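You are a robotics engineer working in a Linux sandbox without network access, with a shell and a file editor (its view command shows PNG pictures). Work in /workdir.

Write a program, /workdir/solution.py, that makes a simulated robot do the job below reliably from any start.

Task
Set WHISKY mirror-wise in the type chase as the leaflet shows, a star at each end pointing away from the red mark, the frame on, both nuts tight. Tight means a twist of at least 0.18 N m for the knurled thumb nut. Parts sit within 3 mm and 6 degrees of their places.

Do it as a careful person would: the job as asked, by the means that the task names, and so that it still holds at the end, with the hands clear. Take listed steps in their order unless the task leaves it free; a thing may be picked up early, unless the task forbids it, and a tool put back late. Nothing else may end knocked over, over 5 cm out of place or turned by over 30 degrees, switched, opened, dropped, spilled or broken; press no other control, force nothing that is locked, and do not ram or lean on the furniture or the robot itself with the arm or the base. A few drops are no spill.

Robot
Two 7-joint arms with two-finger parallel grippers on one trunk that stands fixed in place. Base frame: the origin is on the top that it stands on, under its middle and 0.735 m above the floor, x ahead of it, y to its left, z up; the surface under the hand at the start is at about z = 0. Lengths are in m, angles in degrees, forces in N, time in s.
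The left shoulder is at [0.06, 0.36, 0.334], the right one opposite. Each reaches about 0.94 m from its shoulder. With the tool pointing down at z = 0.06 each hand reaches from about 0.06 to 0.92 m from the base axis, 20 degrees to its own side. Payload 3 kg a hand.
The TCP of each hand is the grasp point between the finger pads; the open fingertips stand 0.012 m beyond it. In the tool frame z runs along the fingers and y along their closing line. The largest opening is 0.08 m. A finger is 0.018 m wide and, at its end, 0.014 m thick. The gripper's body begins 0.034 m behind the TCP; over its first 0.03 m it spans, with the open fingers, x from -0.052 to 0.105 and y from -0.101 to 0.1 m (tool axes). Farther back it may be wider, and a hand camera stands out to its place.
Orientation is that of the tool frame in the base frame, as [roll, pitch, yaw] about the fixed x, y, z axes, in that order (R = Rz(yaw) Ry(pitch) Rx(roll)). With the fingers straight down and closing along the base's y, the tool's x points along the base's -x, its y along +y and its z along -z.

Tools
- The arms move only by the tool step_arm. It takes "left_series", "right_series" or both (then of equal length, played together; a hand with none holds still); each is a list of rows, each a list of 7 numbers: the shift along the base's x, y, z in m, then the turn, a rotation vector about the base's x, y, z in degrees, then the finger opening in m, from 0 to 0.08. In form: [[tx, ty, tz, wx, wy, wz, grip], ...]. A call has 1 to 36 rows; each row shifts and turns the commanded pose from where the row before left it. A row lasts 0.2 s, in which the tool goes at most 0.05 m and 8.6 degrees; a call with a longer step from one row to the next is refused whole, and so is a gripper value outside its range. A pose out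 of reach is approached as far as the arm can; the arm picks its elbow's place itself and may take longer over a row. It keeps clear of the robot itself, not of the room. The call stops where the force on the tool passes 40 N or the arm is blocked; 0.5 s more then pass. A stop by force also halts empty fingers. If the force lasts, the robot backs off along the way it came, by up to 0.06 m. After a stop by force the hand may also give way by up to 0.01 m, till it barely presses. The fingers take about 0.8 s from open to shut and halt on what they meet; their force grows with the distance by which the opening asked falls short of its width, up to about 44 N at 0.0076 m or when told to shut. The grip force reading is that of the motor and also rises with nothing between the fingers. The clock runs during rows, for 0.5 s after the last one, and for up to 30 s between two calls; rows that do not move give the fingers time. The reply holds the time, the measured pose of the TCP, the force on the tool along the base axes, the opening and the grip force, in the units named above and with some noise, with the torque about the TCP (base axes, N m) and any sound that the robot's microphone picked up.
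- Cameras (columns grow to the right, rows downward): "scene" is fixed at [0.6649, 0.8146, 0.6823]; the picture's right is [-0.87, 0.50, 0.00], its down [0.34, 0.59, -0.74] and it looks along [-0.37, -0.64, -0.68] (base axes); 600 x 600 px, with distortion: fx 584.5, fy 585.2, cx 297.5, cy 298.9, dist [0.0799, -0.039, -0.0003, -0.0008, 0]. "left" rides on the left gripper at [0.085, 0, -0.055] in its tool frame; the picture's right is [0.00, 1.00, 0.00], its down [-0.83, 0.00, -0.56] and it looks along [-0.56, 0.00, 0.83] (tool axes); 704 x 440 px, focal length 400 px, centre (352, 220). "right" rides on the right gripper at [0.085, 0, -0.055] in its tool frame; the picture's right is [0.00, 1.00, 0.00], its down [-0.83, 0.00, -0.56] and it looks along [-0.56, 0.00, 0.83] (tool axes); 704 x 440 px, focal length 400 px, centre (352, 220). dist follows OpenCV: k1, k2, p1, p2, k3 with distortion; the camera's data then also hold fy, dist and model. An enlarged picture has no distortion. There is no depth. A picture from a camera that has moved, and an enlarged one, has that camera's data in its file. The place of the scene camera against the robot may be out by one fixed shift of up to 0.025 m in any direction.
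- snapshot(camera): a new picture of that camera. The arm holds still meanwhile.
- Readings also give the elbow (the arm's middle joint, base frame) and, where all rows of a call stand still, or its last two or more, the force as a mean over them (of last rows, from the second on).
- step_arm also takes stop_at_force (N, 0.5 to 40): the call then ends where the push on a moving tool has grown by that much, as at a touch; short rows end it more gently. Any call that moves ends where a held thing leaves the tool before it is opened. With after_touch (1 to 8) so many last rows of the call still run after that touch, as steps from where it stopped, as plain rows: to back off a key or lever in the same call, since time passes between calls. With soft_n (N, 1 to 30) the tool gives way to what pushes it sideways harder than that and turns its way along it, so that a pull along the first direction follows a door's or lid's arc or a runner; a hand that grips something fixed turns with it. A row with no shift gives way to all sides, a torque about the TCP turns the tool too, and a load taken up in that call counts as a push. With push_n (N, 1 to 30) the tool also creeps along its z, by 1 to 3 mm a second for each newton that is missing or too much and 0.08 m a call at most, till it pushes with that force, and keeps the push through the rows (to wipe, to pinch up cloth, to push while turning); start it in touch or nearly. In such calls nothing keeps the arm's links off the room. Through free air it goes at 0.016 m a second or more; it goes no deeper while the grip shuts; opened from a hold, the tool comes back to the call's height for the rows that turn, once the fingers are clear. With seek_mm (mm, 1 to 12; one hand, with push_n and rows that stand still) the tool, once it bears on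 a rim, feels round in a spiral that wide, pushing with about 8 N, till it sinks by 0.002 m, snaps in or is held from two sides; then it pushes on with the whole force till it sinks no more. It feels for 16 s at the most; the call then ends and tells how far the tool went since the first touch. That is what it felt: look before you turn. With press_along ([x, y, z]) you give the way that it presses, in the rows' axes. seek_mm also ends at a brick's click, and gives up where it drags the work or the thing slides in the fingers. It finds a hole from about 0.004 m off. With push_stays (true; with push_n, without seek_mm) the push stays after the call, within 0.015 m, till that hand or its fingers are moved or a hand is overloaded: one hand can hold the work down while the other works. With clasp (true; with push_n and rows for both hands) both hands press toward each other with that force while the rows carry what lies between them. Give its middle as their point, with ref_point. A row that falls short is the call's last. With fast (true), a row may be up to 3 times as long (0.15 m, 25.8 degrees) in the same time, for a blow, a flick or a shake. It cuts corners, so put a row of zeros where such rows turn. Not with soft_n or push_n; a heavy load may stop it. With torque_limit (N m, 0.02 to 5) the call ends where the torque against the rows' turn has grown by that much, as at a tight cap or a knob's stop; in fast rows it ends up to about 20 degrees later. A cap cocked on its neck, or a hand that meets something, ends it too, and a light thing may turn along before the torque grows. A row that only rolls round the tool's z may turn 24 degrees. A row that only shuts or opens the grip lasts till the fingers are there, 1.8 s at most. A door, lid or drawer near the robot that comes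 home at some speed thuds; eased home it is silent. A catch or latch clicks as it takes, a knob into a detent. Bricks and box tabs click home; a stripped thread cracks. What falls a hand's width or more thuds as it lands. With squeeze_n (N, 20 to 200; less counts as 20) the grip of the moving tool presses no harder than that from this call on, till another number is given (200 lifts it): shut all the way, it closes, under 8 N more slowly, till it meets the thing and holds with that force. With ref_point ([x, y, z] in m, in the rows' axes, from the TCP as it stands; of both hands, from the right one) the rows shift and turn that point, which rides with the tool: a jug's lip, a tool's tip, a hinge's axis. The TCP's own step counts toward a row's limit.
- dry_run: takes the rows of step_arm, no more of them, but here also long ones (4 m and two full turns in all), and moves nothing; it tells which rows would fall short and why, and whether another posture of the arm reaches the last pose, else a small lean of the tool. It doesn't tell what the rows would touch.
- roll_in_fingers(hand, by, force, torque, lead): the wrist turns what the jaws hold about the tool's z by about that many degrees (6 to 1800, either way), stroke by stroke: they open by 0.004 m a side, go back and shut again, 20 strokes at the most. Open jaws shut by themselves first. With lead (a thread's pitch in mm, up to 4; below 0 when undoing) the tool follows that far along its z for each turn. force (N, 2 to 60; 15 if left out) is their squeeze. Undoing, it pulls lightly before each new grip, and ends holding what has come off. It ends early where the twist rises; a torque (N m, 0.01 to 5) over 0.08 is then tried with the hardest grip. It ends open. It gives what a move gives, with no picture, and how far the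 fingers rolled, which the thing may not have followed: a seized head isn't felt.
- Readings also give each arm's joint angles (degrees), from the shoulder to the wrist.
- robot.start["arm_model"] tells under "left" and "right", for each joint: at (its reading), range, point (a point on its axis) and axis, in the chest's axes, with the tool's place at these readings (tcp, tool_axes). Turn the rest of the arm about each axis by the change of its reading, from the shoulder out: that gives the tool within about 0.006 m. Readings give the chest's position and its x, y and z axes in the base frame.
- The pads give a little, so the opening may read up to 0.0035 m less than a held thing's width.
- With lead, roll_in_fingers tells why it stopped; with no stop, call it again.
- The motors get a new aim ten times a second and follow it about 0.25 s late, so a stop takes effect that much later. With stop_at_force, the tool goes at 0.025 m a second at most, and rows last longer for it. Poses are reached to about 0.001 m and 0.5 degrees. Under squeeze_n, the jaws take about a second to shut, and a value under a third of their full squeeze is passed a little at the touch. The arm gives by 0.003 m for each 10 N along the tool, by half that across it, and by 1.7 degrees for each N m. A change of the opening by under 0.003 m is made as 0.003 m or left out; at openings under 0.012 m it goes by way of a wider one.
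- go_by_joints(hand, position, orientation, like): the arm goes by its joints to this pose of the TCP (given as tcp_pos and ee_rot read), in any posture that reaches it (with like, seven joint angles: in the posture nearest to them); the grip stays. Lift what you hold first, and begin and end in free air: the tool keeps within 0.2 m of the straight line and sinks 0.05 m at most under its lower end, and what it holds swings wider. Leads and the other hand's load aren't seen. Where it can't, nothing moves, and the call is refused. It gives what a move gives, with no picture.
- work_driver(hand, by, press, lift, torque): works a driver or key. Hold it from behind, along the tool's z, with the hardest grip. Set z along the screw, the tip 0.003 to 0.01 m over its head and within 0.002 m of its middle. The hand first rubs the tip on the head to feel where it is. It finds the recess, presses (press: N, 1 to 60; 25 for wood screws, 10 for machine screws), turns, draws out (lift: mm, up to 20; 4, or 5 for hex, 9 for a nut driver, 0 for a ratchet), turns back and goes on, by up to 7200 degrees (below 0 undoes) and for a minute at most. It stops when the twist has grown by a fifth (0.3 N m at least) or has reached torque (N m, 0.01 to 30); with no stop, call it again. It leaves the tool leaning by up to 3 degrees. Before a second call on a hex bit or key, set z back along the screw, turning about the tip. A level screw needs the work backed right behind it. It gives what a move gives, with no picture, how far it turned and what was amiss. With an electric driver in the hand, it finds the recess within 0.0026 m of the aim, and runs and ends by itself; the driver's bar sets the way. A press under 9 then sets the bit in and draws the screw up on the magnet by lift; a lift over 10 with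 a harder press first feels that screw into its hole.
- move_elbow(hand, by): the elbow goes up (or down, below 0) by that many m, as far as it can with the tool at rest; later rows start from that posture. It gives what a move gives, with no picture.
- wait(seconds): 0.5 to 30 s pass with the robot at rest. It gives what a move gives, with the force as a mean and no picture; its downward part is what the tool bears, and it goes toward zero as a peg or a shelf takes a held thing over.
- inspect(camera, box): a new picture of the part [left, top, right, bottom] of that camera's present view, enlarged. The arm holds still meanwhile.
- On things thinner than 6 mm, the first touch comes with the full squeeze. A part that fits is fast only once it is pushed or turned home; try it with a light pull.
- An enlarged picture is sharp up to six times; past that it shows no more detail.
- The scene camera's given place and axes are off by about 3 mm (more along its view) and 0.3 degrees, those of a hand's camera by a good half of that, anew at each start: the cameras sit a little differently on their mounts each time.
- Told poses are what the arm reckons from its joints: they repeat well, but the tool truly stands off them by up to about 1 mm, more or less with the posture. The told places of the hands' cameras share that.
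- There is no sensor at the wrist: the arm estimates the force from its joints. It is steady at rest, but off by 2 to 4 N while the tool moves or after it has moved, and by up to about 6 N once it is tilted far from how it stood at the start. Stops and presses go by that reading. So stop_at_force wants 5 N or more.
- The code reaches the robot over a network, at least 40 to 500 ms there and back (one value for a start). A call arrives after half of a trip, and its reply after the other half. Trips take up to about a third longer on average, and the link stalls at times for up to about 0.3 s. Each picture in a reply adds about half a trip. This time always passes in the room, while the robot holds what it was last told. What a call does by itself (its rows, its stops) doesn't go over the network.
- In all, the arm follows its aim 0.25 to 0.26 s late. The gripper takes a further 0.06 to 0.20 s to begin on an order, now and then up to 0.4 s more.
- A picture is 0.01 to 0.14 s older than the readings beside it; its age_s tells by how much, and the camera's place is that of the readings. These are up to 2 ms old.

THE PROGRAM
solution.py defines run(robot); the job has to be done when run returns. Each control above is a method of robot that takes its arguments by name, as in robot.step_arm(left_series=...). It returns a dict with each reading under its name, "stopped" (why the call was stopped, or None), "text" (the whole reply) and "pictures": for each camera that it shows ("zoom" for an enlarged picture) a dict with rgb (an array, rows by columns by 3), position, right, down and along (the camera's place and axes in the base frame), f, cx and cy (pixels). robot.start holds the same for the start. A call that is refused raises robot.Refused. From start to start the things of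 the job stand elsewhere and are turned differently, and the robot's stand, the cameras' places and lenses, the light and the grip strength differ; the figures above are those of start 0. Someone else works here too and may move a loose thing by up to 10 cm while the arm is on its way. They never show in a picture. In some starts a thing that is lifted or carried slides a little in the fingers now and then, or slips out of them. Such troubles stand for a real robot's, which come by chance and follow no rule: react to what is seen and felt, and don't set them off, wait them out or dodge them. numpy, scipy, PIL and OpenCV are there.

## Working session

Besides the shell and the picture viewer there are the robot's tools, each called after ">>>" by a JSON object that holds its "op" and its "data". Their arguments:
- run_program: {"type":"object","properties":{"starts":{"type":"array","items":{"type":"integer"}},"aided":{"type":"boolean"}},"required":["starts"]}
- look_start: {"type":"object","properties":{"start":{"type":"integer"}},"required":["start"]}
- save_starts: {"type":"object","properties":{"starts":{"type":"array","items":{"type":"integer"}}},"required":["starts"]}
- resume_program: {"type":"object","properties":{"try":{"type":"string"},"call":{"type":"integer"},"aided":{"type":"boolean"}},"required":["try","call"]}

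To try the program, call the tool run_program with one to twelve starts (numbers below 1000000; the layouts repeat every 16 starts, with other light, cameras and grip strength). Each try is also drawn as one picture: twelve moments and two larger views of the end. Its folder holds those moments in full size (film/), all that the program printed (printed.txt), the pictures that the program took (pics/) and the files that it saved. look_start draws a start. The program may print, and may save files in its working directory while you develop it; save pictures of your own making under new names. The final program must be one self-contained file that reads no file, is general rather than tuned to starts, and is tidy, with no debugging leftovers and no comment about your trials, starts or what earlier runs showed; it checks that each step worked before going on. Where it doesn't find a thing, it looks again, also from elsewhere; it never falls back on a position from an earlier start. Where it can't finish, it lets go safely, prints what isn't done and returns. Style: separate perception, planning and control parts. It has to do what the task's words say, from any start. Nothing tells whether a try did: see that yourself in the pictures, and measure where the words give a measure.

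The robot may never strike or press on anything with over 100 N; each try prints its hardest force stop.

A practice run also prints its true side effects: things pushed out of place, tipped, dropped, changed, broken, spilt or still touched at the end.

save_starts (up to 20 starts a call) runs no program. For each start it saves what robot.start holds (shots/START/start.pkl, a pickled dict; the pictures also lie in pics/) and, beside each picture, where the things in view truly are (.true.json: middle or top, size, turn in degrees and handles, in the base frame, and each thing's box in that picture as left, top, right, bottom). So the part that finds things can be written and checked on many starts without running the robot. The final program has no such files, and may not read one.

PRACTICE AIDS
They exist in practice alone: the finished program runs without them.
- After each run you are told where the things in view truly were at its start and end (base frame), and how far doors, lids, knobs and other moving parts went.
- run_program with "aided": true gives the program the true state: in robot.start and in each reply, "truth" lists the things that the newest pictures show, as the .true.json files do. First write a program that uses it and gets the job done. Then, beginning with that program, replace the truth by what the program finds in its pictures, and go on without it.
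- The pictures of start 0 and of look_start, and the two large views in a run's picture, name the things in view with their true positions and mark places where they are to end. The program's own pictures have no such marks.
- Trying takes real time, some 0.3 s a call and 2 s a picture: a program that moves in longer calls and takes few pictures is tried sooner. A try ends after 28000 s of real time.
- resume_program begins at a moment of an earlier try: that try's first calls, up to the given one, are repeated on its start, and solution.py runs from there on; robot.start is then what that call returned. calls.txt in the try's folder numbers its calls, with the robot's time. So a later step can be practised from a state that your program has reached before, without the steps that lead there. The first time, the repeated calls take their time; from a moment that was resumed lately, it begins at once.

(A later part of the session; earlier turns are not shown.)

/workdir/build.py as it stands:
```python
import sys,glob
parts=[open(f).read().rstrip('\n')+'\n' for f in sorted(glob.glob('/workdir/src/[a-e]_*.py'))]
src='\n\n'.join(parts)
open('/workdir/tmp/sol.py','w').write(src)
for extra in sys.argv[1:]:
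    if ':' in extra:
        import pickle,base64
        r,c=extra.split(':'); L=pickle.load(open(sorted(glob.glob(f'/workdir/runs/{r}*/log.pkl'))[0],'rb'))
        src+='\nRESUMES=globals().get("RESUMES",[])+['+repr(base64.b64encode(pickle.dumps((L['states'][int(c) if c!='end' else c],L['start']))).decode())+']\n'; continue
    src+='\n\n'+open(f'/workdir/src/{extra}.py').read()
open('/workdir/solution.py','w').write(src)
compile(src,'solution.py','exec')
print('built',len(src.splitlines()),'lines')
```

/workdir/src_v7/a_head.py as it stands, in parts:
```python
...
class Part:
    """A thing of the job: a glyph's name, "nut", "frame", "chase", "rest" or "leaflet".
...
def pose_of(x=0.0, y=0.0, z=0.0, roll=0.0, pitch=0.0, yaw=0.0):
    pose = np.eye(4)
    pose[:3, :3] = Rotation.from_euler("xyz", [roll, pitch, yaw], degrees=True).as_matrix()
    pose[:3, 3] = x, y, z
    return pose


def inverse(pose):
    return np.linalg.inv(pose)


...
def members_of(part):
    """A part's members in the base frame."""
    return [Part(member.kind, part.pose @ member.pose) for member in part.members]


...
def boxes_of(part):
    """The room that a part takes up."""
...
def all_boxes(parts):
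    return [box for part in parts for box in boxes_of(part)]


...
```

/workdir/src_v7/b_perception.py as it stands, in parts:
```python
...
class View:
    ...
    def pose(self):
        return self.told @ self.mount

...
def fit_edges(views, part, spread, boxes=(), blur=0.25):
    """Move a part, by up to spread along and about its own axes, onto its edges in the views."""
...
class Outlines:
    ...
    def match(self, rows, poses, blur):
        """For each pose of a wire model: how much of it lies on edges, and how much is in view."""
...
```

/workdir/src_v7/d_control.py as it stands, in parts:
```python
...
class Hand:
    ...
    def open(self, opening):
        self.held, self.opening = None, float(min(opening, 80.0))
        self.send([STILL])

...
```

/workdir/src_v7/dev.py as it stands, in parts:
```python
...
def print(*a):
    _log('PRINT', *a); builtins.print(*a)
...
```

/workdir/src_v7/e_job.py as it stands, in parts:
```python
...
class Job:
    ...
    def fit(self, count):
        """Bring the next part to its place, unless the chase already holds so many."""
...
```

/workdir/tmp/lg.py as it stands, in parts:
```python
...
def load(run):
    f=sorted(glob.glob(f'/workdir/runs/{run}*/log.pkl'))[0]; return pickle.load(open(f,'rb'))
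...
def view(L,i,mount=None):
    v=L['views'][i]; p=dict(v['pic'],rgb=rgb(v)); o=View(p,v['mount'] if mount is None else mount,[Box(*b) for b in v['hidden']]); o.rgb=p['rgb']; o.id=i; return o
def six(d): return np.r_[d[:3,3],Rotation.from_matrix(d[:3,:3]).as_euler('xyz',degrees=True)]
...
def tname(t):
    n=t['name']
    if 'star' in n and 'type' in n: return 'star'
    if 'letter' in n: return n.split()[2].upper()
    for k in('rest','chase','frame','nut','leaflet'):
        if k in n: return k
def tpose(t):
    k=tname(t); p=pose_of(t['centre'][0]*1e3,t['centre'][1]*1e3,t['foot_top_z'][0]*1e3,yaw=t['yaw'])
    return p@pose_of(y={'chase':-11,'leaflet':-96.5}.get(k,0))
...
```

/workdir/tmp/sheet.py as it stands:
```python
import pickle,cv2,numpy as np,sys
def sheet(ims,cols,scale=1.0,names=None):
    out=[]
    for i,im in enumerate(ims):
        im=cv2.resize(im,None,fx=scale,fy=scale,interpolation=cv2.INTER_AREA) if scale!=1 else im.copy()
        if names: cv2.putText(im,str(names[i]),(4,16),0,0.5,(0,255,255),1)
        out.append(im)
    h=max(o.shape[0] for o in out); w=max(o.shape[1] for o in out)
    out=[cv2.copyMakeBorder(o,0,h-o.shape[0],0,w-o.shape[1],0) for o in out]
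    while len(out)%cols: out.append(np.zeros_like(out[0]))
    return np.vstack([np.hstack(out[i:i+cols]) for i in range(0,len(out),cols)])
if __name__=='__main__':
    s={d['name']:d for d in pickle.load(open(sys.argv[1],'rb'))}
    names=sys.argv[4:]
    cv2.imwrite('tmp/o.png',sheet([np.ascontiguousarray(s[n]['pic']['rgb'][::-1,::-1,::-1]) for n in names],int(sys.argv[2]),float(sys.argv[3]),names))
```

View /workdir/tmp/o.png

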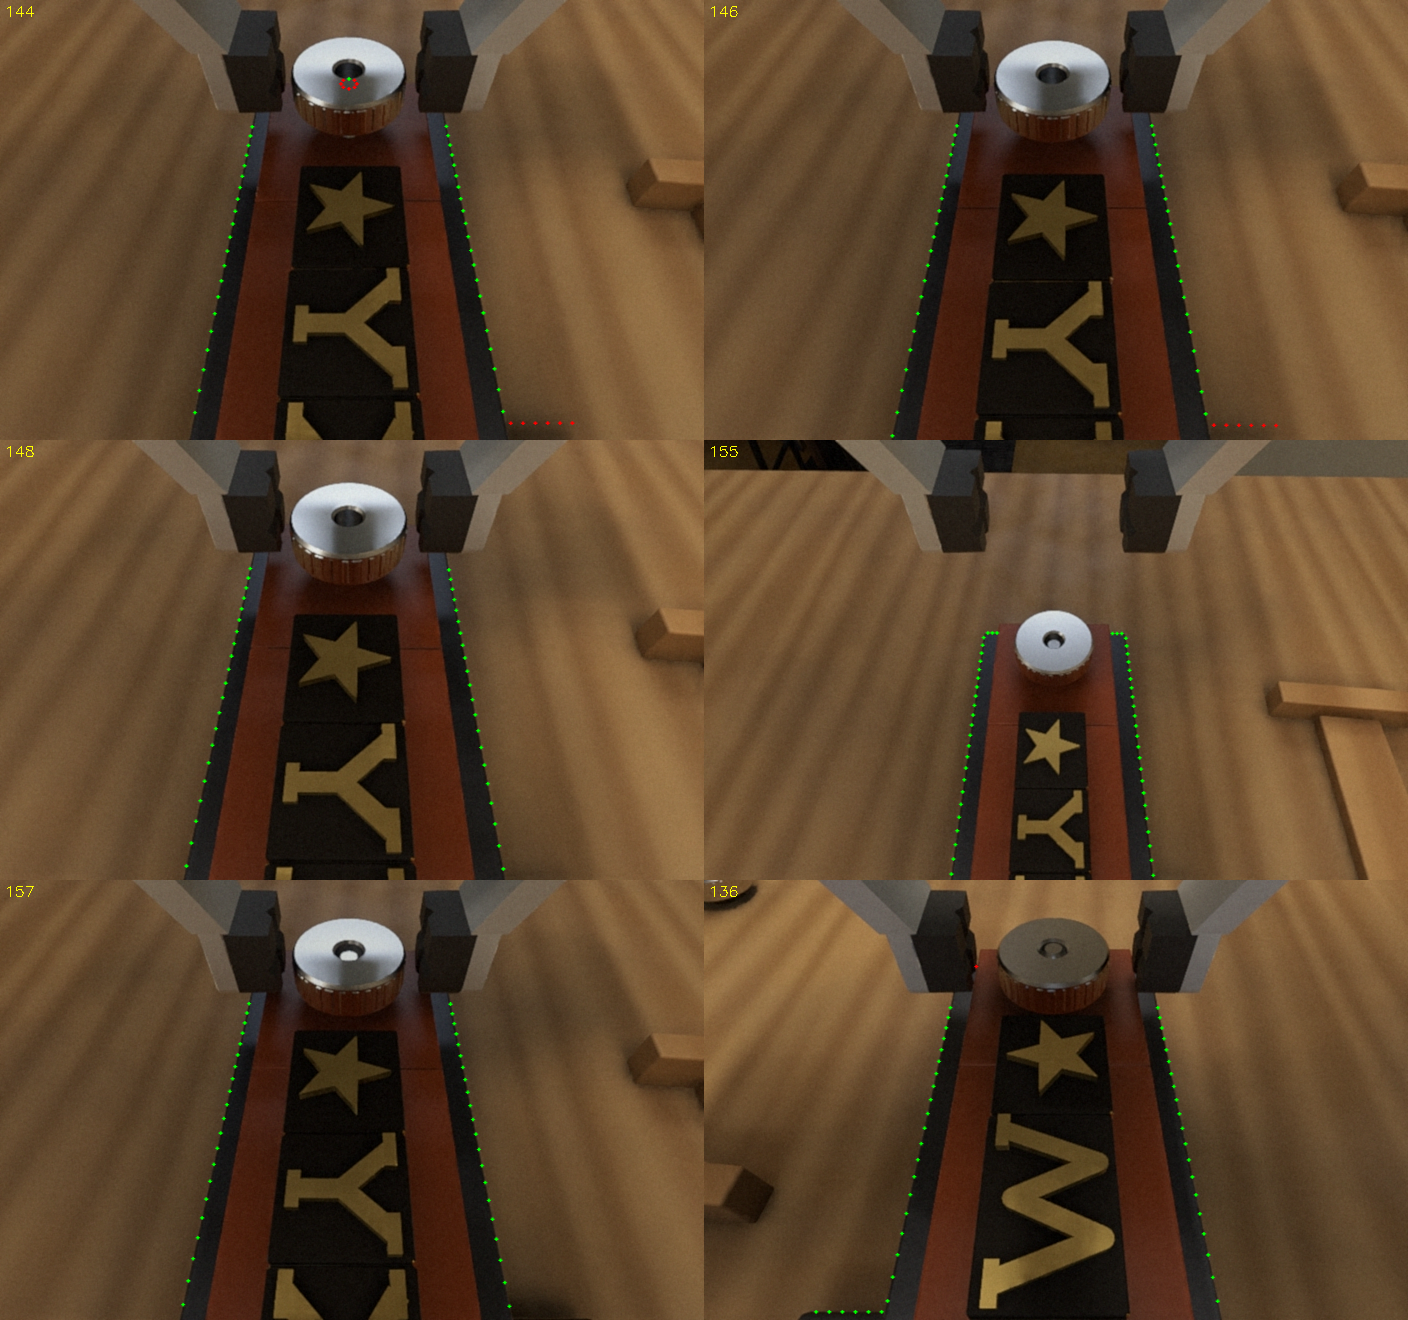

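```bash
cd /workdir; cat > tmp/t22.py <<'EOF'
import sys,glob,os; sys.path.insert(0,'/workdir/tmp')
from lg import *
def _part(f): return f and Part(f[0], f[1], f[2], tuple(map(_part, f[3])), *f[4:])
rows=[]
for run in sorted(glob.glob('/workdir/runs/044_start*'))[int(sys.argv[1])::2]:
    L=pickle.load(open(run+'/log.pkl','rb')); out=[]
    for k,f in enumerate(L['fits']):
        if f['kind']=='chase' and 'face_nut' in f['who']:
            v=view(L,f['views'][0]); rec=L['views'][f['views'][0]]
            st=L['states'].get(rec['call']) or L['states'][rec['call']-1]
            ch=_part(st['chase']); T=[tpose(t) for t in rec['truth'] if tname(t)=='chase']
            if not T: continue
            T=T[0]
            mem=tuple(m for m in ch.members if m.kind!='nut')
            nuts=[m for m in members_of(ch) if m.kind=='nut']
            g=fit_edges([v],Part('chase',f['pose'],members=mem),(4,4,1.5,0,0,1.5),all_boxes(nuts))
            a,b=six(inverse(T)@f['out']),six(inverse(T)@g.pose)
            # error at the stud
            sx=np.sign((inverse(T)@rec['tool'])[0,3])*113
            ea=(inverse(T)@f['out']@pose_of(sx))[:3,3]-(sx,0,0); eb=(inverse(T)@g.pose@pose_of(sx))[:3,3]-(sx,0,0)
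            nf=L['fits'][k+1]; en=(inverse(T)@nf['out'])[:3,3]-(sx,0,0)
            out.append([*ea,f['support'][0],*eb,g.support[0],g.support[1],en[0],en[1]])
    out=np.array(out); print(os.path.basename(run),len(out))
    print('  old  x',out[:,0].round(1).tolist()); print('  new  x',out[:,4].round(1).tolist()); print('  nut  x',out[:,9].round(1).tolist())
    print('  old z %.2f+-%.2f new z %.2f+-%.2f  sup old min %.2f new min %.2f %.2f'%(out[:,2].mean(),out[:,2].std(),out[:,6].mean(),out[:,6].std(),out[:,3].min(),out[:,7].min(),out[:,8].min()))
EOF
python3 build.py >/dev/null; (python3 tmp/t22.py 0 > tmp/o0.txt &  python3 tmp/t22.py 1 > tmp/o1.txt; wait); cat tmp/o0.txt tmp/o1.txt
```

```text
044_start43 16
  old  x [0.2, 0.2, 0.2, 0.5, 0.3, 0.3, 0.5, -0.0, 0.7, 0.6, 0.2, 0.6, 0.7, 0.8, 0.7, 0.8]
  new  x [0.3, 0.3, 0.4, 0.6, 0.4, 0.4, 0.6, 0.1, 0.5, 0.6, 0.4, 0.5, 0.6, 0.5, 0.5, 0.8]
  nut  x [0.4, 0.3, 0.5, 0.8, 0.6, 0.5, 0.8, 0.1, 0.3, 0.3, 0.1, 0.4, 0.5, 0.5, 0.4, 0.5]
  old z -0.33+-0.22 new z 0.10+-0.42  sup old min 0.60 new min 0.58 0.46
044_start49 16
  old  x [-0.0, -0.1, -0.1, -0.3, 0.1, -0.0, 0.1, 0.0, 1.1, 1.0, 1.2, 1.3, 1.3, 1.4, 1.0, 0.8]
  new  x [0.1, 0.0, 0.0, -0.1, 0.3, 0.2, 0.2, 0.3, 1.2, 1.1, 1.2, 1.5, 1.5, 1.5, 1.0, 1.1]
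  nut  x [0.1, 0.1, 0.2, -0.2, 0.3, 0.3, 0.3, 0.1, 0.9, 0.8, 0.9, 1.1, 1.0, 1.1, 0.7, 0.8]
  old z -0.34+-0.13 new z -0.16+-0.23  sup old min 0.61 new min 0.57 0.65
044_start51 16
  old  x [-0.3, -0.3, -0.5, -0.6, -0.0, -0.2, -0.2, -0.5, 0.3, 0.3, 0.1, 0.2, 0.2, 0.3, 0.4, 0.4]
  new  x [-0.4, -0.5, -0.7, -0.8, -0.2, -0.3, -0.3, -1.0, 0.3, 0.2, 0.0, 0.0, 0.2, 0.3, 0.1, 0.2]
  nut  x [0.2, 0.1, -0.3, -0.3, 0.3, 0.1, 0.1, -0.3, 0.1, 0.2, -0.2, -0.0, 0.0, 0.1, 0.2, 0.2]
  old z 0.11+-0.39 new z -0.03+-0.21  sup old min 0.65 new min 0.47 0.55
044_start53 16
  old  x [0.5, 0.4, 0.3, 0.4, 0.7, 0.6, 0.5, 0.4, 1.0, 1.0, 1.2, 1.3, 1.2, 1.2, 0.9, 1.0]
  new  x [0.3, 0.2, 0.1, 0.2, 0.3, 0.4, 0.1, 0.3, 0.5, 0.7, 0.7, 0.9, 1.2, 1.0, 1.3, 2.4]
  nut  x [0.7, 0.7, 0.6, 0.7, 0.9, 1.0, 0.6, 0.7, 0.9, 1.0, 1.1, 1.2, 1.1, 1.2, 0.8, 0.9]
  old z -0.20+-0.21 new z -0.22+-0.58  sup old min 0.55 new min 0.51 0.43
044_start56 17
  old  x [0.0, 0.1, 0.2, 0.2, 0.1, 0.0, -0.3, -0.3, -0.3, -0.1, -0.2, 0.1, 0.1, 0.7, 0.0, -0.1, -0.0]
  new  x [-0.2, -0.1, -0.1, -0.1, -0.2, -0.3, -0.5, -0.5, -0.1, 0.2, 0.0, 0.3, 0.4, 0.9, 0.4, -0.1, -0.1]
  nut  x [0.1, 0.2, 0.3, 0.5, 0.3, 0.2, -0.1, -0.3, -0.5, -0.3, -0.2, 0.1, 0.1, 0.5, -0.1, -0.2, -0.1]
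  old z -0.75+-0.26 new z -0.51+-0.22  sup old min 0.52 new min 0.51 0.54
044_start58 16
  old  x [-0.7, -0.3, -0.5, 1.6, -0.6, -0.4, -0.7, 0.1, -0.1, 0.4, 0.6, 0.7, 1.4, 1.2, 1.3, 1.1]
  new  x [-0.5, -0.5, -0.7, -0.0, -0.8, -0.7, -1.0, -0.1, 0.1, 0.3, 0.4, 0.7, 0.8, 1.2, 0.9, 0.8]
  nut  x [-0.5, -0.4, -0.4, 0.6, -0.5, -0.4, -0.6, 0.1, -0.4, -0.1, 0.2, 0.3, 1.0, 1.0, 1.1, 0.9]
  old z -0.18+-0.28 new z -0.20+-0.16  sup old min 0.00 new min 0.51 0.55
044_start48 16
  old  x [-1.0, -0.8, -0.3, -0.2, -0.4, -0.4, -0.0, -0.1, 1.1, 1.3, 1.0, 1.4, 1.4, 1.4, 0.4, 0.9]
  new  x [-1.1, -0.9, -0.5, -0.4, -0.5, -0.6, -0.1, -0.1, 0.8, 1.2, 1.1, 1.2, 1.2, 1.3, 0.3, 0.9]
  nut  x [-0.5, -0.4, -0.1, 0.1, -0.2, -0.1, 0.2, 0.2, 0.9, 1.1, 0.9, 1.3, 1.1, 1.2, 0.2, 0.7]
  old z 0.05+-0.26 new z -0.00+-0.34  sup old min 0.68 new min 0.47 0.50
044_start50 16
  old  x [-0.9, -0.9, -1.3, -1.2, -0.7, -1.1, -1.0, -1.3, -0.1, -0.1, -0.0, -0.2, -0.3, -0.2, -0.4, -0.2]
  new  x [-1.0, -1.1, -1.5, -1.4, -1.0, -1.3, -1.2, -1.4, -0.1, -0.0, 0.0, -0.1, -0.2, -0.2, -0.5, -0.2]
  nut  x [-1.0, -1.0, -1.3, -1.1, -0.6, -1.1, -1.0, -1.3, -0.9, -0.9, -0.7, -0.8, -0.9, -0.6, -1.0, -0.9]
  old z -0.33+-0.44 new z -0.20+-0.27  sup old min 0.56 new min 0.49 0.43
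044_start52 16
  old  x [-1.4, -1.4, -1.4, -1.6, -1.4, -1.5, -1.4, -1.3, -0.8, -0.9, -1.0, -0.8, -0.6, -0.6, -1.1, -1.1]
  new  x [-1.4, -1.4, -1.4, -1.5, -1.4, -1.5, -1.3, -1.1, -1.0, -1.0, -1.1, -0.9, -0.7, -0.7, -1.1, -1.3]
  nut  x [-0.9, -1.0, -1.0, -1.3, -1.0, -1.2, -1.0, -1.0, -0.9, -1.0, -1.2, -1.0, -0.8, -0.8, -1.3, -1.3]
  old z -0.34+-0.15 new z -0.32+-0.15  sup old min 0.59 new min 0.35 0.57
044_start55 17
  old  x [-0.1, -0.1, -0.2, -0.1, -0.3, -0.3, -0.2, -0.2, -3.9, -5.9, -3.7, -3.5, -6.3, -0.4, -0.4, -0.0, 0.9]
  new  x [-0.4, -0.4, -0.4, -0.4, -0.5, -0.6, -0.4, -0.3, -0.5, -0.4, -0.3, -1.1, -0.9, -1.1, -0.9, -0.8, -1.1]
  nut  x [-0.1, -0.1, -0.0, -0.1, -0.1, -0.2, -0.2, -0.1, -1.5, -2.5, -0.7, -1.3, -6.5, -0.1, -0.3, -0.2, -0.2]
  old z -0.32+-0.14 new z -0.34+-0.28  sup old min 0.00 new min 0.44 0.51
044_start57 16
  old  x [1.0, 1.1, 1.0, 1.2, 0.4, 0.4, 0.2, 0.7, 0.9, 0.9, 0.8, 1.0, 1.0, 1.2, 1.1, 0.9]
  new  x [0.5, 0.5, 0.4, 0.6, -0.2, -0.1, -0.4, 0.2, 1.1, 1.1, 1.1, 1.2, 1.2, 1.3, 1.2, 1.3]
  nut  x [1.3, 1.3, 1.4, 1.5, 0.7, 0.8, 0.6, 0.9, 0.8, 0.5, 0.7, 0.9, 0.8, 1.1, 0.8, 0.8]
  old z -0.50+-0.16 new z -0.33+-0.34  sup old min 0.60 new min 0.63 0.43
044_start60 17
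  old  x [0.7, 0.6, 0.6, 1.0, -0.1, 0.3, 0.3, 0.3, 0.7, -0.2, -0.2, -0.2, 0.1, -0.1, 0.3, 0.8, 0.3]
  new  x [0.7, 0.7, 0.5, 1.1, -0.1, 0.3, 0.4, 0.4, 0.7, 0.2, -0.1, 0.1, 0.4, -0.1, 0.4, 0.9, 0.3]
  nut  x [1.0, 1.1, 0.7, 1.4, 0.2, 0.5, 0.5, 0.6, 0.8, -0.6, -0.6, -0.3, 0.0, -0.4, 0.0, 0.7, 0.0]
  old z -0.35+-0.32 new z -0.17+-0.26  sup old min 0.54 new min 0.57 0.48
```

```bash
cd /workdir; cat > tmp/t23.py <<'EOF'
import re,glob,collections,numpy as np
d=collections.defaultdict(list)
for f in glob.glob('/workdir/runs/04[234]_start*/log.txt'):
    for l in open(f):
        m=re.match(r'\s+fit(\d+) chase (measure_chase\S+) move \[(.*?)\] support \[(.*?)\](?: truth (\S+) (\S+) (\S+) yaw (\S+))?',l)
        if m:
            d[m[2]].append((f.split('/')[-2],int(m[1]),np.array(m[3].split(),float),np.array(m[4].split(),float),float(m[5] or 'nan'),float(m[6] or 'nan')))
for k,v in d.items():
    s=np.array([x[3][0] for x in v]); e=np.array([x[4] for x in v])
    print(k,len(v),'sup x pct',np.percentile(s,[0,1,5,50]).round(2),'|err x| pct',np.nanpercentile(abs(e),[50,95,99,100]).round(1))
    for x in v:
        if x[3][0]<0.4 or abs(x[4])>2.2: print('     ',x[0],x[1],x[2][:3],x[3][:2],x[4],x[5])
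EOF
python3 tmp/t23.py | head -80
```

```text
measure_chase<aim<set_type 521 sup x pct [0.15 0.32 0.48 0.72] |err x| pct [0.7 1.8 2.5 7.7]
      043_start59 23 [-1.09 -0.15  0.4 ] [0.6  0.82] -2.9 -0.8
      043_start59 25 [-4.81  0.69 -0.49] [0.27 0.72] -7.7 -0.0
      043_start59 54 [-0.53  0.   -0.32] [0.5  0.74] -2.4 -1.0
      044_start49 16 [-0.02 -0.11  0.06] [0.68 0.82] 2.3 -0.3
      044_start49 30 [ 1.61 -0.93 -0.32] [0.79 0.81] 2.3 -0.4
      044_start49 32 [0.04 0.05 0.04] [0.75 0.78] 2.4 -0.3
      044_start49 58 [ 1.72 -0.85 -0.42] [0.7 0.8] 2.6 -0.6
      044_start49 60 [-0.23  0.07 -0.36] [0.69 0.82] 2.3 -0.5
      043_start45 57 [-0.16  0.21 -0.22] [0.39 0.79] -1.0 0.5
      044_start51 46 [0.45 0.36 0.46] [0.33 0.78] 0.4 2.4
      044_start56 46 [ 1.18  0.06 -0.18] [0.23 0.73] 1.2 -0.6
      043_start40 32 [-1.53 -0.69 -1.37] [0.69 0.84] -2.3 -0.7
      043_start40 55 [-0.   -0.06  0.02] [0.32 0.72] -1.0 -1.1
      043_start38 48 [ 0.03 -0.13  0.34] [0.38 0.77] 0.2 -0.7
      042_start32 10 [-1.24  0.18  0.64] [0.29 0.84] -2.1 -0.2
      043_start47 16 [-0.08  0.29  0.96] [0.32 0.78] 0.2 -0.7
      043_start47 50 [-0.05  0.04  0.18] [0.36 0.71] 0.4 -1.2
      044_start57 46 [ 1.11  0.38 -0.26] [0.24 0.7 ] 2.7 0.3
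      042_start34 43 [ 0.52 -0.18  1.42] [0.38 0.77] -0.9 -0.7
      042_start36 59 [2.18 0.4  2.79] [0.77 0.77] 2.9 0.7
      042_start36 61 [-0.48 -0.24  2.7 ] [0.82 0.63] 2.5 0.4
      043_start36 50 [ 1.24  0.33 -0.26] [0.15 0.71] 2.4 0.7
measure_chase<let_go<seat_type 256 sup x pct [0.31 0.4  0.46 0.67] |err x| pct [0.7 1.6 2.4 3. ]
      043_start59 26 [ 5.18 -0.87  0.31] [0.76 0.82] -2.5 -1.0
      043_start59 55 [ 0.04  0.   -0.32] [0.56 0.78] -2.4 -1.0
      044_start49 33 [-0.11 -0.04 -0.06] [0.66 0.75] 2.3 -0.4
      043_start43 65 [-0.01  0.06 -0.16] [0.31 0.74] 1.2 0.2
      044_start57 64 [ 0.45 -0.37  0.08] [0.39 0.77] 1.5 -0.1
      042_start36 45 [-2.1   0.19  2.33] [0.31 0.74] -3.0 0.6
      042_start36 62 [ 0.27 -0.16  1.4 ] [0.76 0.65] 2.7 0.3
measure_chase<check_line<set_frame 45 sup x pct [0.48 0.48 0.52 0.63] |err x| pct [0.4 1.5 1.7 1.7]
measure_chase<aim<set_frame 63 sup x pct [0.22 0.23 0.26 0.35] |err x| pct [0.5 1.5 3.  3.2]
      043_start59 91 [ 0.39  0.07 -0.7 ] [0.22 0.51] -0.9 -0.3
      043_start59 93 [ 0.42  0.02 -0.31] [0.25 0.46] -0.5 -0.2
      044_start49 81 [-0.07  0.15  0.22] [0.38 0.64] 0.8 0.2
      043_start45 85 [0.02 0.16 0.13] [0.36 0.56] -0.9 0.3
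      043_start45 87 [-0.39  0.    0.06] [0.32 0.45] -1.3 0.3
      042_start35 79 [ 1.7   0.67 -1.  ] [0.37 0.65] 0.0 0.6
      042_start35 81 [-0.54  0.13 -0.35] [0.36 0.56] -0.5 0.7
      044_start51 83 [-0.31  0.11  0.2 ] [0.35 0.64] 0.0 2.1
      044_start51 85 [-0.68 -0.21  0.44] [0.39 0.6 ] -0.6 1.9
      043_start41 90 [-0.26  0.13 -0.2 ] [0.37 0.66] -0.1 1.0
      043_start41 92 [ 0.1   0.16 -0.28] [0.36 0.67] 0.0 1.1
      044_start56 85 [-0.63  0.5   0.29] [0.31 0.56] -0.0 0.3
      044_start56 87 [0.   0.06 0.03] [0.29 0.54] -0.0 0.3
      044_start58 81 [-0.43 -0.34  0.26] [0.35 0.57] 0.0 0.1
      044_start58 83 [-0.4  -0.08  0.29] [0.29 0.56] -0.4 0.0
      043_start44 81 [-0.12  0.12  0.01] [0.36 0.6 ] -0.0 0.5
      044_start50 86 [-0.3   0.34  0.7 ] [0.24 0.47] -1.1 0.6
      044_start50 88 [-0.09 -0.01  0.29] [0.27 0.47] -1.1 0.6
      043_start40 98 [ 0.45  0.73 -0.19] [0.33 0.62] -1.1 -0.3
      043_start40 100 [-0.09 -0.04 -0.2 ] [0.34 0.57] -1.2 -0.4
      044_start55 111 [ 0.18 -0.04 -0.27] [0.35 0.56] -0.4 0.3
      044_start55 113 [-0.24  0.08  0.06] [0.3  0.54] -0.6 0.3
      043_start38 94 [ 0.03  0.18 -0.4 ] [0.34 0.61] 0.1 0.3
      042_start32 75 [0.21 0.05 0.03] [0.34 0.56] -0.9 -0.2
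      042_start32 77 [-0.32  0.23  0.08] [0.35 0.55] -1.2 0.0
      043_start47 85 [-0.13 -0.19 -0.31] [0.29 0.59] -0.7 -0.7
      043_start47 87 [-0.13  0.14 -0.3 ] [0.34 0.57] -0.8 -0.5
      043_start42 81 [ 0.38  0.59 -0.28] [0.34 0.6 ] -0.5 -0.1
      043_start42 83 [-0.   -0.08 -0.05] [0.33 0.58] -0.5 -0.1
      044_start57 84 [-1.13  0.52  0.63] [0.35 0.69] -0.6 0.8
      042_start34 80 [ 0.99 -0.09 -0.52] [0.33 0.55] 0.8 -0.5
      042_start34 82 [-0.43  0.22  0.41] [0.36 0.6 ] 0.4 -0.3
      042_start37 101 [ 0.04  0.37 -0.89] [0.35 0.68] -0.2 -0.5
      042_start37 103 [-0.31 -0.15 -0.54] [0.34 0.68] -0.5 -0.7
      042_start36 84 [-0.8  -0.56  0.25] [0.3  0.63] -0.4 -0.1
      042_start36 86 [ 0.27 -0.04  0.17] [0.31 0.6 ] -0.1 -0.1
      044_start52 88 [ 0.93  0.09 -0.03] [0.3 0.5] -0.7 0.3
      044_start52 90 [-0.08  0.09 -0.28] [0.29 0.56] -0.7 0.4
      043_start36 88 [ 1.33 -0.26 -0.58] [0.26 0.61] 1.5 -0.2
      043_start36 90 [ 1.61  0.32 -1.7 ] [0.3  0.52] 3.2 0.1
      043_start36 92 [-0.23 -0.27 -1.85] [0.31 0.54] 2.9 -0.1
      043_start36 94 [-0.21  0.1  -1.41] [0.28 0.51] 2.7 -0.1
      043_start36 96 [-2.26 -0.37  1.46] [0.29 0.55] 0.5 -0.4
      044_start60 85 [-0.14  0.07  0.05] [0.33 0.63] 0.3 0.1
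      044_start60 87 [ 0.2  -0.16  0.23] [0.33 0.59] 0.5 -0.0
measure_chase<let_go<set_frame 30 sup x pct [0.24 0.25 0.33 0.5 ] |err x| pct [0.6 1.6 2.2 2.3]
      044_start58 84 [ 2.7  -0.37 -1.48] [0.38 0.62] 2.3 -0.4
```

```bash
cd /workdir; cat > tmp/t24.py <<'EOF'
import sys,glob,os; sys.path.insert(0,'/workdir/tmp')
from lg import *
def _part(f): return f and Part(f[0], f[1], f[2], tuple(map(_part, f[3])), *f[4:])
out=[]
for run in sorted(glob.glob('/workdir/runs/04[34]_start*'))[int(sys.argv[1])::2]:
    L=pickle.load(open(run+'/log.pkl','rb'))
    for k,f in enumerate(L['fits']):
        if f['kind']=='chase' and f['who'].startswith('measure_chase'):
            v=view(L,f['views'][0]); rec=L['views'][f['views'][0]]
            st=L['states'].get(rec['call']) or L['states'][rec['call']-1]
            ch=_part(st['chase']); T=[tpose(t) for t in rec['truth'] if tname(t)=='chase']
            if not T: continue
            T=T[0]
            mem=tuple(m for m in ch.members if m.kind!='nut')
            hid=all_boxes([m for m in members_of(ch) if m.kind=='nut'])
            if rec['held']: hid+=boxes_of(Part(rec['held'][0],rec['tool']@rec['held'][1]))
            g=fit_edges([v],Part('chase',f['pose'],members=mem),(4,4,1.5,0,0,1.5),hid)
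            hid2=hid+all_boxes(members_of(Part('chase',g.pose,members=mem)))
            h=fit_edges([v],Part('chase',g.pose),(0.5,1,1.5,0,0,0.5),hid2)
            P=inverse(T)@rec['tool']; P=pose_of(np.clip(P[0,3],-113,113))
            e=[six(inverse(T@P)@p@P) for p in (f['out'],g.pose,h.pose)]
            out.append((os.path.basename(run),k,f['who'],len(mem),e,[f['support'],g.support,h.support]))
pickle.dump(out,open(f'/workdir/tmp/t24_{sys.argv[1]}.pkl','wb'))
EOF
export OMP_NUM_THREADS=1 OPENBLAS_NUM_THREADS=1; time (python3 tmp/t24.py 0 &  python3 tmp/t24.py 1; wait)
cat > tmp/t25.py <<'EOF'
import pickle,numpy as np,collections
np.set_printoptions(precision=2,suppress=True,linewidth=200)
R=sum((pickle.load(open(f'/workdir/tmp/t24_{i}.pkl','rb')) for i in(0,1)),[])
R=[r for r in R if r[0]!='043_start36' or 1]
d=collections.defaultdict(list)
for r in R: d['<'.join(r[2].split('<')[1:3])].append(r)
for k,v in d.items():
    e=np.array([r[4] for r in v]); s=np.array([r[5] for r in v]); print(k,len(v))
    for j,n in enumerate('ABC'): print('  ',n,'rms',np.sqrt((e[:,j]**2).mean(0))[[0,1,2,5]],'max',abs(e[:,j]).max(0)[[0,1,2,5]],'sup y min',s[:,j,1].min().round(2))
for r in R:
    e=np.array(r[4])
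    if np.ptp(e[:,0])>1.3 or np.ptp(e[:,1])>0.8: print(r[0],r[1],r[2][14:34],r[3],'x',e[:,0],'y',e[:,1],'z',e[:,2],np.array(r[5])[:,0])
EOF
python3 tmp/t25.py
```

```text
aim<set_type 390
   A rms [1.06 0.75 0.29 0.28] max [7.71 2.61 1.37 0.75] sup y min 0.64
   B rms [1.   0.75 0.29 0.29] max [3.06 2.62 1.17 0.74] sup y min 0.6
   C rms [1.02 0.75 0.28 0.28] max [4.81 2.62 1.03 0.72] sup y min 0.64
let_go<seat_type 192
   A rms [0.93 0.75 0.33 0.28] max [2.53 2.48 0.98 0.58] sup y min 0.63
   B rms [0.95 0.75 0.35 0.28] max [2.36 2.49 0.84 0.6 ] sup y min 0.56
   C rms [0.94 0.75 0.33 0.28] max [2.6  2.48 0.99 0.58] sup y min 0.63
check_line<set_frame 31
   A rms [0.7  0.61 0.25 0.29] max [1.59 2.15 0.57 0.49] sup y min 0.67
   B rms [0.71 0.61 0.25 0.29] max [1.6  2.14 0.6  0.49] sup y min 0.63
   C rms [0.68 0.62 0.25 0.29] max [1.62 2.15 0.71 0.49] sup y min 0.67
aim<set_frame 49
   A rms [0.98 0.64 0.56 0.25] max [3.16 2.25 1.85 0.47] sup y min 0.45
   B rms [0.91 0.64 0.53 0.25] max [3.16 2.24 1.85 0.47] sup y min 0.45
   C rms [0.99 0.79 0.95 0.29] max [3.79 2.3  2.95 0.71] sup y min 0.39
let_go<set_frame 23
   A rms [0.87 0.73 0.56 0.26] max [2.3  2.48 1.79 0.49] sup y min 0.53
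   B rms [0.55 0.72 0.33 0.25] max [1.11 2.45 0.73 0.46] sup y min 0.66
   C rms [0.59 0.74 0.31 0.26] max [1.33 2.48 0.73 0.49] sup y min 0.81
aim<put_on_nut 92
   A rms [0.63 0.85 0.32 0.3 ] max [1.61 1.93 0.72 0.63] sup y min 0.68
   B rms [0.77 0.86 0.38 0.32] max [2.15 2.3  1.59 1.06] sup y min 0.54
   C rms [0.77 0.85 0.33 0.3 ] max [3.04 1.93 0.71 0.62] sup y min 0.74
face_nut<put_on_nut 46
   A rms [1.09 0.82 0.45 0.32] max [4.76 1.67 1.04 0.58] sup y min 0.67
   B rms [0.76 0.83 0.33 0.36] max [2.8  1.71 0.76 0.98] sup y min 0.43
   C rms [0.8  0.82 0.44 0.33] max [3.47 1.67 1.04 0.73] sup y min 0.67
face_nut<run_nut_down 282
   A rms [1.05 0.83 0.46 0.33] max [6.34 2.31 1.07 1.08] sup y min 0.73
   B rms [0.82 0.81 0.38 0.34] max [2.97 2.3  1.27 0.99] sup y min 0.51
   C rms [0.78 0.83 0.46 0.32] max [2.67 2.31 1.07 0.9 ] sup y min 0.72
face_nut<tighten_nut 46
   A rms [0.68 0.96 0.52 0.36] max [1.38 2.39 1.07 0.81] sup y min 0.67
   B rms [0.86 0.93 0.56 0.41] max [2.43 2.66 2.14 1.06] sup y min 0.43
   C rms [0.8  0.95 0.52 0.38] max [2.38 2.38 1.08 0.93] sup y min 0.62
043_start36 88 aim<set_frame 8 x [1.55 1.65 0.32] y [-0.15 -0.16 -0.31] z [-0.58 -0.73  0.23] [0.26 0.27 0.71]
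043_start36 94 aim<set_frame 8 x [2.71 1.08 1.15] y [0.02 0.   0.6 ] z [-1.41  0.52 -0.88] [0.28 0.28 0.5 ]
043_start36 123 aim<put_on_nut 9 x [-0.19  1.58  1.47] y [0.94 0.99 0.91] z [-0.72 -0.82 -0.71] [0.65 0.32 0.16]
043_start36 125 aim<put_on_nut 9 x [0.16 1.75 1.58] y [1.02 1.06 0.99] z [-0.57 -0.78 -0.67] [0.52 0.34 0.14]
043_start36 129 face_nut<run_nut_dow 9 x [0.58 1.86 1.96] y [0.86 0.89 0.84] z [-0.73 -0.81 -0.74] [0.54 0.38 0.48]
043_start36 131 face_nut<run_nut_dow 9 x [0.59 1.92 2.  ] y [0.3  0.35 0.3 ] z [-0.7  -0.79 -0.71] [0.69 0.4  0.48]
043_start36 133 face_nut<run_nut_dow 9 x [0.79 2.09 2.18] y [-0.21 -0.14 -0.22] z [-0.62 -0.66 -0.61] [0.69 0.38 0.48]
043_start36 135 face_nut<run_nut_dow 9 x [0.78 2.06 2.17] y [-0.22 -0.14 -0.22] z [-0.81 -0.86 -0.81] [0.66 0.35 0.32]
043_start36 137 face_nut<run_nut_dow 9 x [0.88 2.35 2.35] y [-0.44 -0.36 -0.44] z [-0.57 -0.64 -0.56] [0.63 0.4  0.37]
043_start36 139 face_nut<run_nut_dow 9 x [0.77 2.34 2.38] y [-0.84 -0.78 -0.84] z [-0.61 -0.51 -0.62] [0.62 0.38 0.34]
043_start36 141 face_nut<tighten_nut 9 x [0.18 1.78 1.57] y [-0.95 -0.95 -0.94] z [-0.63 -0.55 -0.63] [0.66 0.41 0.25]
043_start44 81 aim<set_frame 8 x [-0.01 -0.04 -0.25] y [0.4  0.4  1.41] z [ 0.01  0.04 -0.1 ] [0.36 0.36 0.63]
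043_start54 46 aim<set_type 4 x [0.92 3.06 3.23] y [-0.16 -0.17 -0.16] z [-0.3  -0.33 -0.31] [0.53 0.27 0.21]
043_start54 118 face_nut<run_nut_dow 9 x [ 1.81 -0.16  0.37] y [0.17 0.19 0.16] z [-0.24 -0.25 -0.23] [0.8  0.63 0.84]
043_start54 126 face_nut<run_nut_dow 9 x [2.82 0.79 1.36] y [-0.34 -0.15 -0.35] z [-0.17 -0.15 -0.17] [0.76 0.66 0.85]
044_start53 92 let_go<set_frame 9 x [1.87 0.22 0.59] y [0.08 0.46 0.5 ] z [-1.79  0.22  0.13] [0.56 0.47 0.63]
044_start53 136 face_nut<tighten_nut 9 x [1.03 2.43 1.68] y [-0.97 -0.26 -0.66] z [-0.21 -2.14 -1.08] [0.63 0.59 0.69]
044_start58 83 aim<set_frame 8 x [-0.4  -0.41 -1.08] y [ 0.13  0.13 -0.86] z [0.29 0.29 2.27] [0.29 0.29 0.58]
044_start58 84 let_go<set_frame 9 x [ 2.3  -0.09  0.12] y [-0.19  0.23  0.27] z [-1.48  0.71  0.72] [0.38 0.32 0.7 ]
044_start58 98 face_nut<run_nut_dow 9 x [ 1.55 -0.02 -0.02] y [-0.74 -0.76 -0.74] z [-0.28 -0.14 -0.28] [0.13 0.68 0.  ]
043_start38 105 face_nut<put_on_nut 9 x [-4.76 -0.81 -0.69] y [ 0.01 -0.02 -0.01] z [-0.66 -0.46 -0.65] [0.32 0.64 0.02]
043_start38 107 face_nut<run_nut_dow 9 x [-4.76 -0.76 -0.82] y [0.13 0.12 0.11] z [-0.62 -0.35 -0.62] [0.   0.62 0.81]
043_start38 109 face_nut<run_nut_dow 9 x [-4.01 -0.87 -0.91] y [ 0.06 -0.02  0.05] z [-0.84 -0.57 -0.83] [0.   0.59 0.81]
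043_start38 111 face_nut<run_nut_dow 9 x [-3.34 -0.59 -0.64] y [1.12 1.03 1.12] z [-0.6  -0.34 -0.58] [0.   0.61 0.82]
043_start38 113 face_nut<run_nut_dow 9 x [-2.6   0.08  0.03] y [0.66 0.55 0.67] z [-0.81 -0.53 -0.83] [0.   0.59 0.81]
043_start38 115 face_nut<run_nut_dow 9 x [-2.6  -0.25 -0.33] y [1.23 1.17 1.24] z [-0.63 -0.4  -0.62] [0.   0.67 0.81]
043_start38 117 face_nut<run_nut_dow 9 x [-1.86  0.19  0.14] y [1.42 1.29 1.43] z [-0.56 -0.25 -0.56] [0.   0.59 0.8 ]
043_start59 25 aim<set_type 1 x [-7.71 -2.33 -4.81] y [-0.61 -0.9  -0.96] z [-0.49 -0.02  0.17] [0.27 0.55 0.27]
043_start59 98 aim<put_on_nut 9 x [-0.8   2.15  3.04] y [0.57 0.65 0.61] z [-0.45 -0.04 -0.41] [0.7  0.34 0.07]
043_start59 100 aim<put_on_nut 9 x [-0.59  2.12  2.39] y [0.59 0.67 0.62] z [-0.7  -0.39 -0.71] [0.57 0.34 0.07]
043_start59 102 face_nut<put_on_nut 9 x [-0.49  2.8   3.47] y [1.17 1.27 1.2 ] z [-0.82 -0.5  -0.8 ] [0.63 0.27 0.07]
043_start59 104 face_nut<run_nut_dow 9 x [-0.4   2.97  2.67] y [1.33 1.41 1.35] z [-0.55 -0.32 -0.56] [0.77 0.28 0.06]
043_start59 108 face_nut<run_nut_dow 9 x [-1.38  2.01  1.38] y [-1.4  -1.37 -1.42] z [-0.81 -0.52 -0.83] [0.77 0.3  0.09]
043_start59 110 face_nut<run_nut_dow 9 x [-1.41  1.93  2.02] y [-1.38 -1.33 -1.41] z [-0.58 -0.35 -0.59] [0.77 0.29 0.02]
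043_start59 116 face_nut<tighten_nut 9 x [-1.38 -2.21 -2.38] y [-1.21 -0.33 -1.2 ] z [-0.63 -0.13 -0.59] [0.71 0.29 0.52]
044_start48 42 aim<set_type 3 x [-1.39  0.01 -0.58] y [0.25 0.59 0.57] z [-0.94  0.06  0.17] [0.79 0.53 0.54]
044_start48 84 aim<set_frame 8 x [-0.27 -0.29 -0.38] y [0.93 0.93 1.97] z [0.02 0.04 0.08] [0.4  0.39 0.59]
044_start50 86 aim<set_frame 8 x [-1.05 -0.26 -1.35] y [0.57 0.6  1.71] z [0.7  0.25 0.91] [0.24 0.24 0.54]
044_start55 144 face_nut<put_on_nut 9 x [-3.89 -0.46 -0.6 ] y [1.   0.97 0.98] z [-0.23 -0.1  -0.21] [0.13 0.45 0.05]
044_start55 146 face_nut<run_nut_dow 9 x [-5.86 -0.45 -0.45] y [0.88 0.82 0.85] z [-0.12 -0.02 -0.12] [0.13 0.53 0.  ]
044_start55 148 face_nut<run_nut_dow 9 x [-3.72 -0.26 -0.26] y [1.3  1.12 1.27] z [-0.24 -0.21 -0.24] [0.   0.46 0.  ]
044_start55 150 face_nut<run_nut_dow 9 x [-3.53 -1.1  -1.11] y [-0.25 -0.72 -0.24] z [-0.15 -0.55 -0.13] [0.   0.47 0.  ]
044_start55 152 face_nut<run_nut_dow 9 x [-6.34 -0.87 -0.87] y [0.58 0.02 0.57] z [-0.23 -0.59 -0.24] [0.12 0.45 0.  ]
044_start55 161 face_nut<tighten_nut 9 x [ 0.88 -1.11 -0.65] y [0.96 0.51 0.96] z [-0.23 -0.23 -0.23] [0.3  0.44 0.48]
real	1m15.390s
user	2m26.244s
sys	0m2.795s
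```

```bash
cd /workdir; grep "^fitted" runs/043_start59/log.txt runs/043_start36/log.txt runs/044_start55/log.txt runs/043_start54/log.txt| cut -c1-120; grep -n "check_line" runs/043_start59/log.txt | cut -c1-200; python3 tmp/lg.py 043_start59 2 1.0 23 25 26 80 98 104
```

```text
runs/043_start59/log.txt:fitted star [76.18 -0.48 11.   -0.    0.   -0.03]
runs/043_start59/log.txt:fitted W [46.18  0.43 11.    0.    0.   -0.14]
runs/043_start59/log.txt:fitted H [23.24  0.13 11.    0.   -0.   -0.1 ]
runs/043_start59/log.txt:fitted I [ 4.05  0.53 11.   -0.   -0.    0.6 ]
runs/043_start59/log.txt:fitted S [-12.24  -0.45  11.     0.    -0.     1.67]
runs/043_start59/log.txt:fitted K [-31.1    0.05  11.    -0.     0.     0.78]
runs/043_start59/log.txt:fitted Y [-53.56  -0.28  11.     0.    -0.     0.09]
runs/043_start59/log.txt:fitted star [-75.25  -0.08  11.     0.    -0.     0.46]
runs/043_start59/log.txt:fitted frame [ 4.34  0.27 22.5  -0.   -0.   -0.11]
runs/043_start59/log.txt:fitted nut [113.     0.    31.03   0.     0.     0.  ]
runs/043_start59/log.txt:fitted nut [-113.      0.     31.71    0.      0.      0.  ]
runs/043_start36/log.txt:fitted star [75.97  0.33 11.   -0.   -0.    0.09]
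runs/043_start36/log.txt:fitted W [50.08 -0.17 11.   -0.   -0.   -0.04]
runs/043_start36/log.txt:fitted H [23.28 -0.01 11.    0.   -0.    0.1 ]
runs/043_start36/log.txt:fitted I [ 4.1  -0.4  11.    0.   -0.    0.59]
runs/043_start36/log.txt:fitted S [-12.55   0.4   11.    -0.    -0.    -0.18]
runs/043_start36/log.txt:fitted K [-33.08  -0.25  11.     0.     0.     0.29]
runs/043_start36/log.txt:fitted Y [-54.18  -0.23  11.     0.     0.    -0.31]
runs/043_start36/log.txt:fitted star [-75.15   0.11  11.    -0.    -0.    -0.42]
runs/043_start36/log.txt:fitted frame [ 1.31 -0.46 22.5   0.    0.    0.33]
runs/043_start36/log.txt:fitted nut [113.     0.    30.57   0.     0.     0.  ]
runs/043_start36/log.txt:fitted nut [-113.      0.     31.29    0.      0.      0.  ]
runs/044_start55/log.txt:fitted star [75.84 -0.03 11.   -0.   -0.    0.15]
runs/044_start55/log.txt:fitted W [49.83  0.52 11.   -0.   -0.   -0.92]
runs/044_start55/log.txt:fitted H [24.7   0.38 11.   -0.   -0.    0.44]
runs/044_start55/log.txt:fitted I [ 3.8  -0.24 11.   -0.   -0.    0.64]
runs/044_start55/log.txt:fitted S [-11.13   0.49  11.     0.     0.    -0.6 ]
runs/044_start55/log.txt:fitted K [-30.75   0.27  11.    -0.     0.     0.21]
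runs/044_start55/log.txt:fitted Y [-51.56   0.14  11.    -0.     0.    -0.03]
runs/044_start55/log.txt:fitted star [-73.34   0.42  11.    -0.    -0.    -0.18]
runs/044_start55/log.txt:fitted frame [-0.5  -0.51 22.5   0.    0.   -0.21]
runs/044_start55/log.txt:fitted nut [113.     0.    30.86   0.     0.     0.  ]
runs/044_start55/log.txt:fitted nut [-113.      0.     31.57    0.      0.      0.  ]
runs/043_start54/log.txt:fitted star [75.7  -0.18 11.   -0.   -0.    0.11]
runs/043_start54/log.txt:fitted W [49.83  0.3  11.   -0.   -0.   -0.13]
runs/043_start54/log.txt:fitted H [23.14  0.13 11.    0.   -0.    0.12]
runs/043_start54/log.txt:fitted I [ 3.65  0.2  11.   -0.    0.   -1.09]
runs/043_start54/log.txt:fitted S [-11.72   0.21  11.    -0.     0.    -0.22]
runs/043_start54/log.txt:fitted K [-30.96   0.45  11.    -0.     0.     0.33]
runs/043_start54/log.txt:fitted Y [-51.68  -0.2   11.     0.     0.     0.77]
runs/043_start54/log.txt:fitted star [-73.44  -0.09  11.    -0.     0.    -0.04]
runs/043_start54/log.txt:fitted frame [-0.4  -0.48 22.5   0.   -0.    0.24]
runs/043_start54/log.txt:fitted nut [113.     0.    30.82   0.     0.     0.  ]
runs/043_start54/log.txt:fitted nut [-113.      0.     31.07    0.      0.      0.  ]
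394:#361 view 53 look<check_line<set_frame f400
395:   fit80 chase measure_chase<check_line<set_frame move [-0.31  0.07  0.14  0.    0.   -0.04] support [0.71 0.74 0.75 0.71 0.84 0.8 ] truth -1.3 -0.3 0.1 yaw 0.4 tilt 0
396:   fit81 star measure_member<check_line<set_frame move [ 0.09 -0.18 -0.   -0.    0.    0.15] support [0.63 0.6  0.54 0.62 0.62 0.3 ] truth -0.1 -0.0 0.1 yaw 0.3 tilt 0
397:   fit82 W measure_member<check_line<set_frame move [ 1.2  -0.26 -0.   -0.   -0.   -0.04] support [0.15 0.47 0.19 0.44 0.11 0.27] truth -3.9 0.1 0.1 yaw -0.8 tilt 0
398:   fit83 H measure_member<check_line<set_frame move [ 0.86 -0.02 -0.   -0.   -0.   -0.21] support [0.32 0.6  0.33 0.59 0.31 0.25] truth 0.0 0.5 0.1 yaw -0.7 tilt 0
399:   fit84 I measure_member<check_line<set_frame move [ 1.54  0.25  0.   -0.    0.    0.84] support [0.27 0.47 0.27 0.43 0.27 0.1 ] truth -0.1 0.5 0.1 yaw -0.0 tilt 0
400:   fit85 S measure_member<check_line<set_frame move [-0.01 -0.   -0.   -0.   -0.    2.23] support [0.24 0.63 0.25 0.61 0.23 0.11] truth -0.9 -0.5 0.1 yaw 1.0 tilt 0
401:   fit86 K measure_member<check_line<set_frame move [ 1.19  0.01  0.   -0.    0.    1.29] support [0.28 0.4  0.29 0.4  0.28 0.19] truth -0.6 0.5 0.1 yaw 0.2 tilt 0
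402:   fit87 Y measure_member<check_line<set_frame move [-1.07  0.06  0.    0.    0.    0.03] support [0.43 0.54 0.44 0.52 0.39 0.2 ] truth -1.9 0.1 0.1 yaw -0.5 tilt 0
403:   fit88 star measure_member<check_line<set_frame move [-0.06  0.01 -0.   -0.   -0.    0.12] support [0.42 0.67 0.47 0.66 0.25 0.22] truth -0.9 0.1 0.1 yaw -0.2 tilt 0
23 [-1.09 -0.15  0.4   0.    0.    0.02] [0.6  0.82 0.8  0.75 0.5  0.71]
25 [-4.81  0.69 -0.49 -0.    0.   -0.32] [0.27 0.72 0.81 0.58 0.85 0.67]
26 [ 5.18 -0.87  0.31  0.    0.    0.34] [0.76 0.82 0.75 0.76 0.78 0.81]
80 [-0.31  0.07  0.14  0.    0.   -0.04] [0.71 0.74 0.75 0.71 0.84 0.8 ]
98 [-0.41  0.1  -0.45 -0.    0.    0.05] [0.7  0.84 0.71 0.74 0.8  0.87]
104 [ 0.09  0.22 -0.55  0.   -0.   -0.03] [0.77 0.89 0.76 0.61 0.86 0.92]
```

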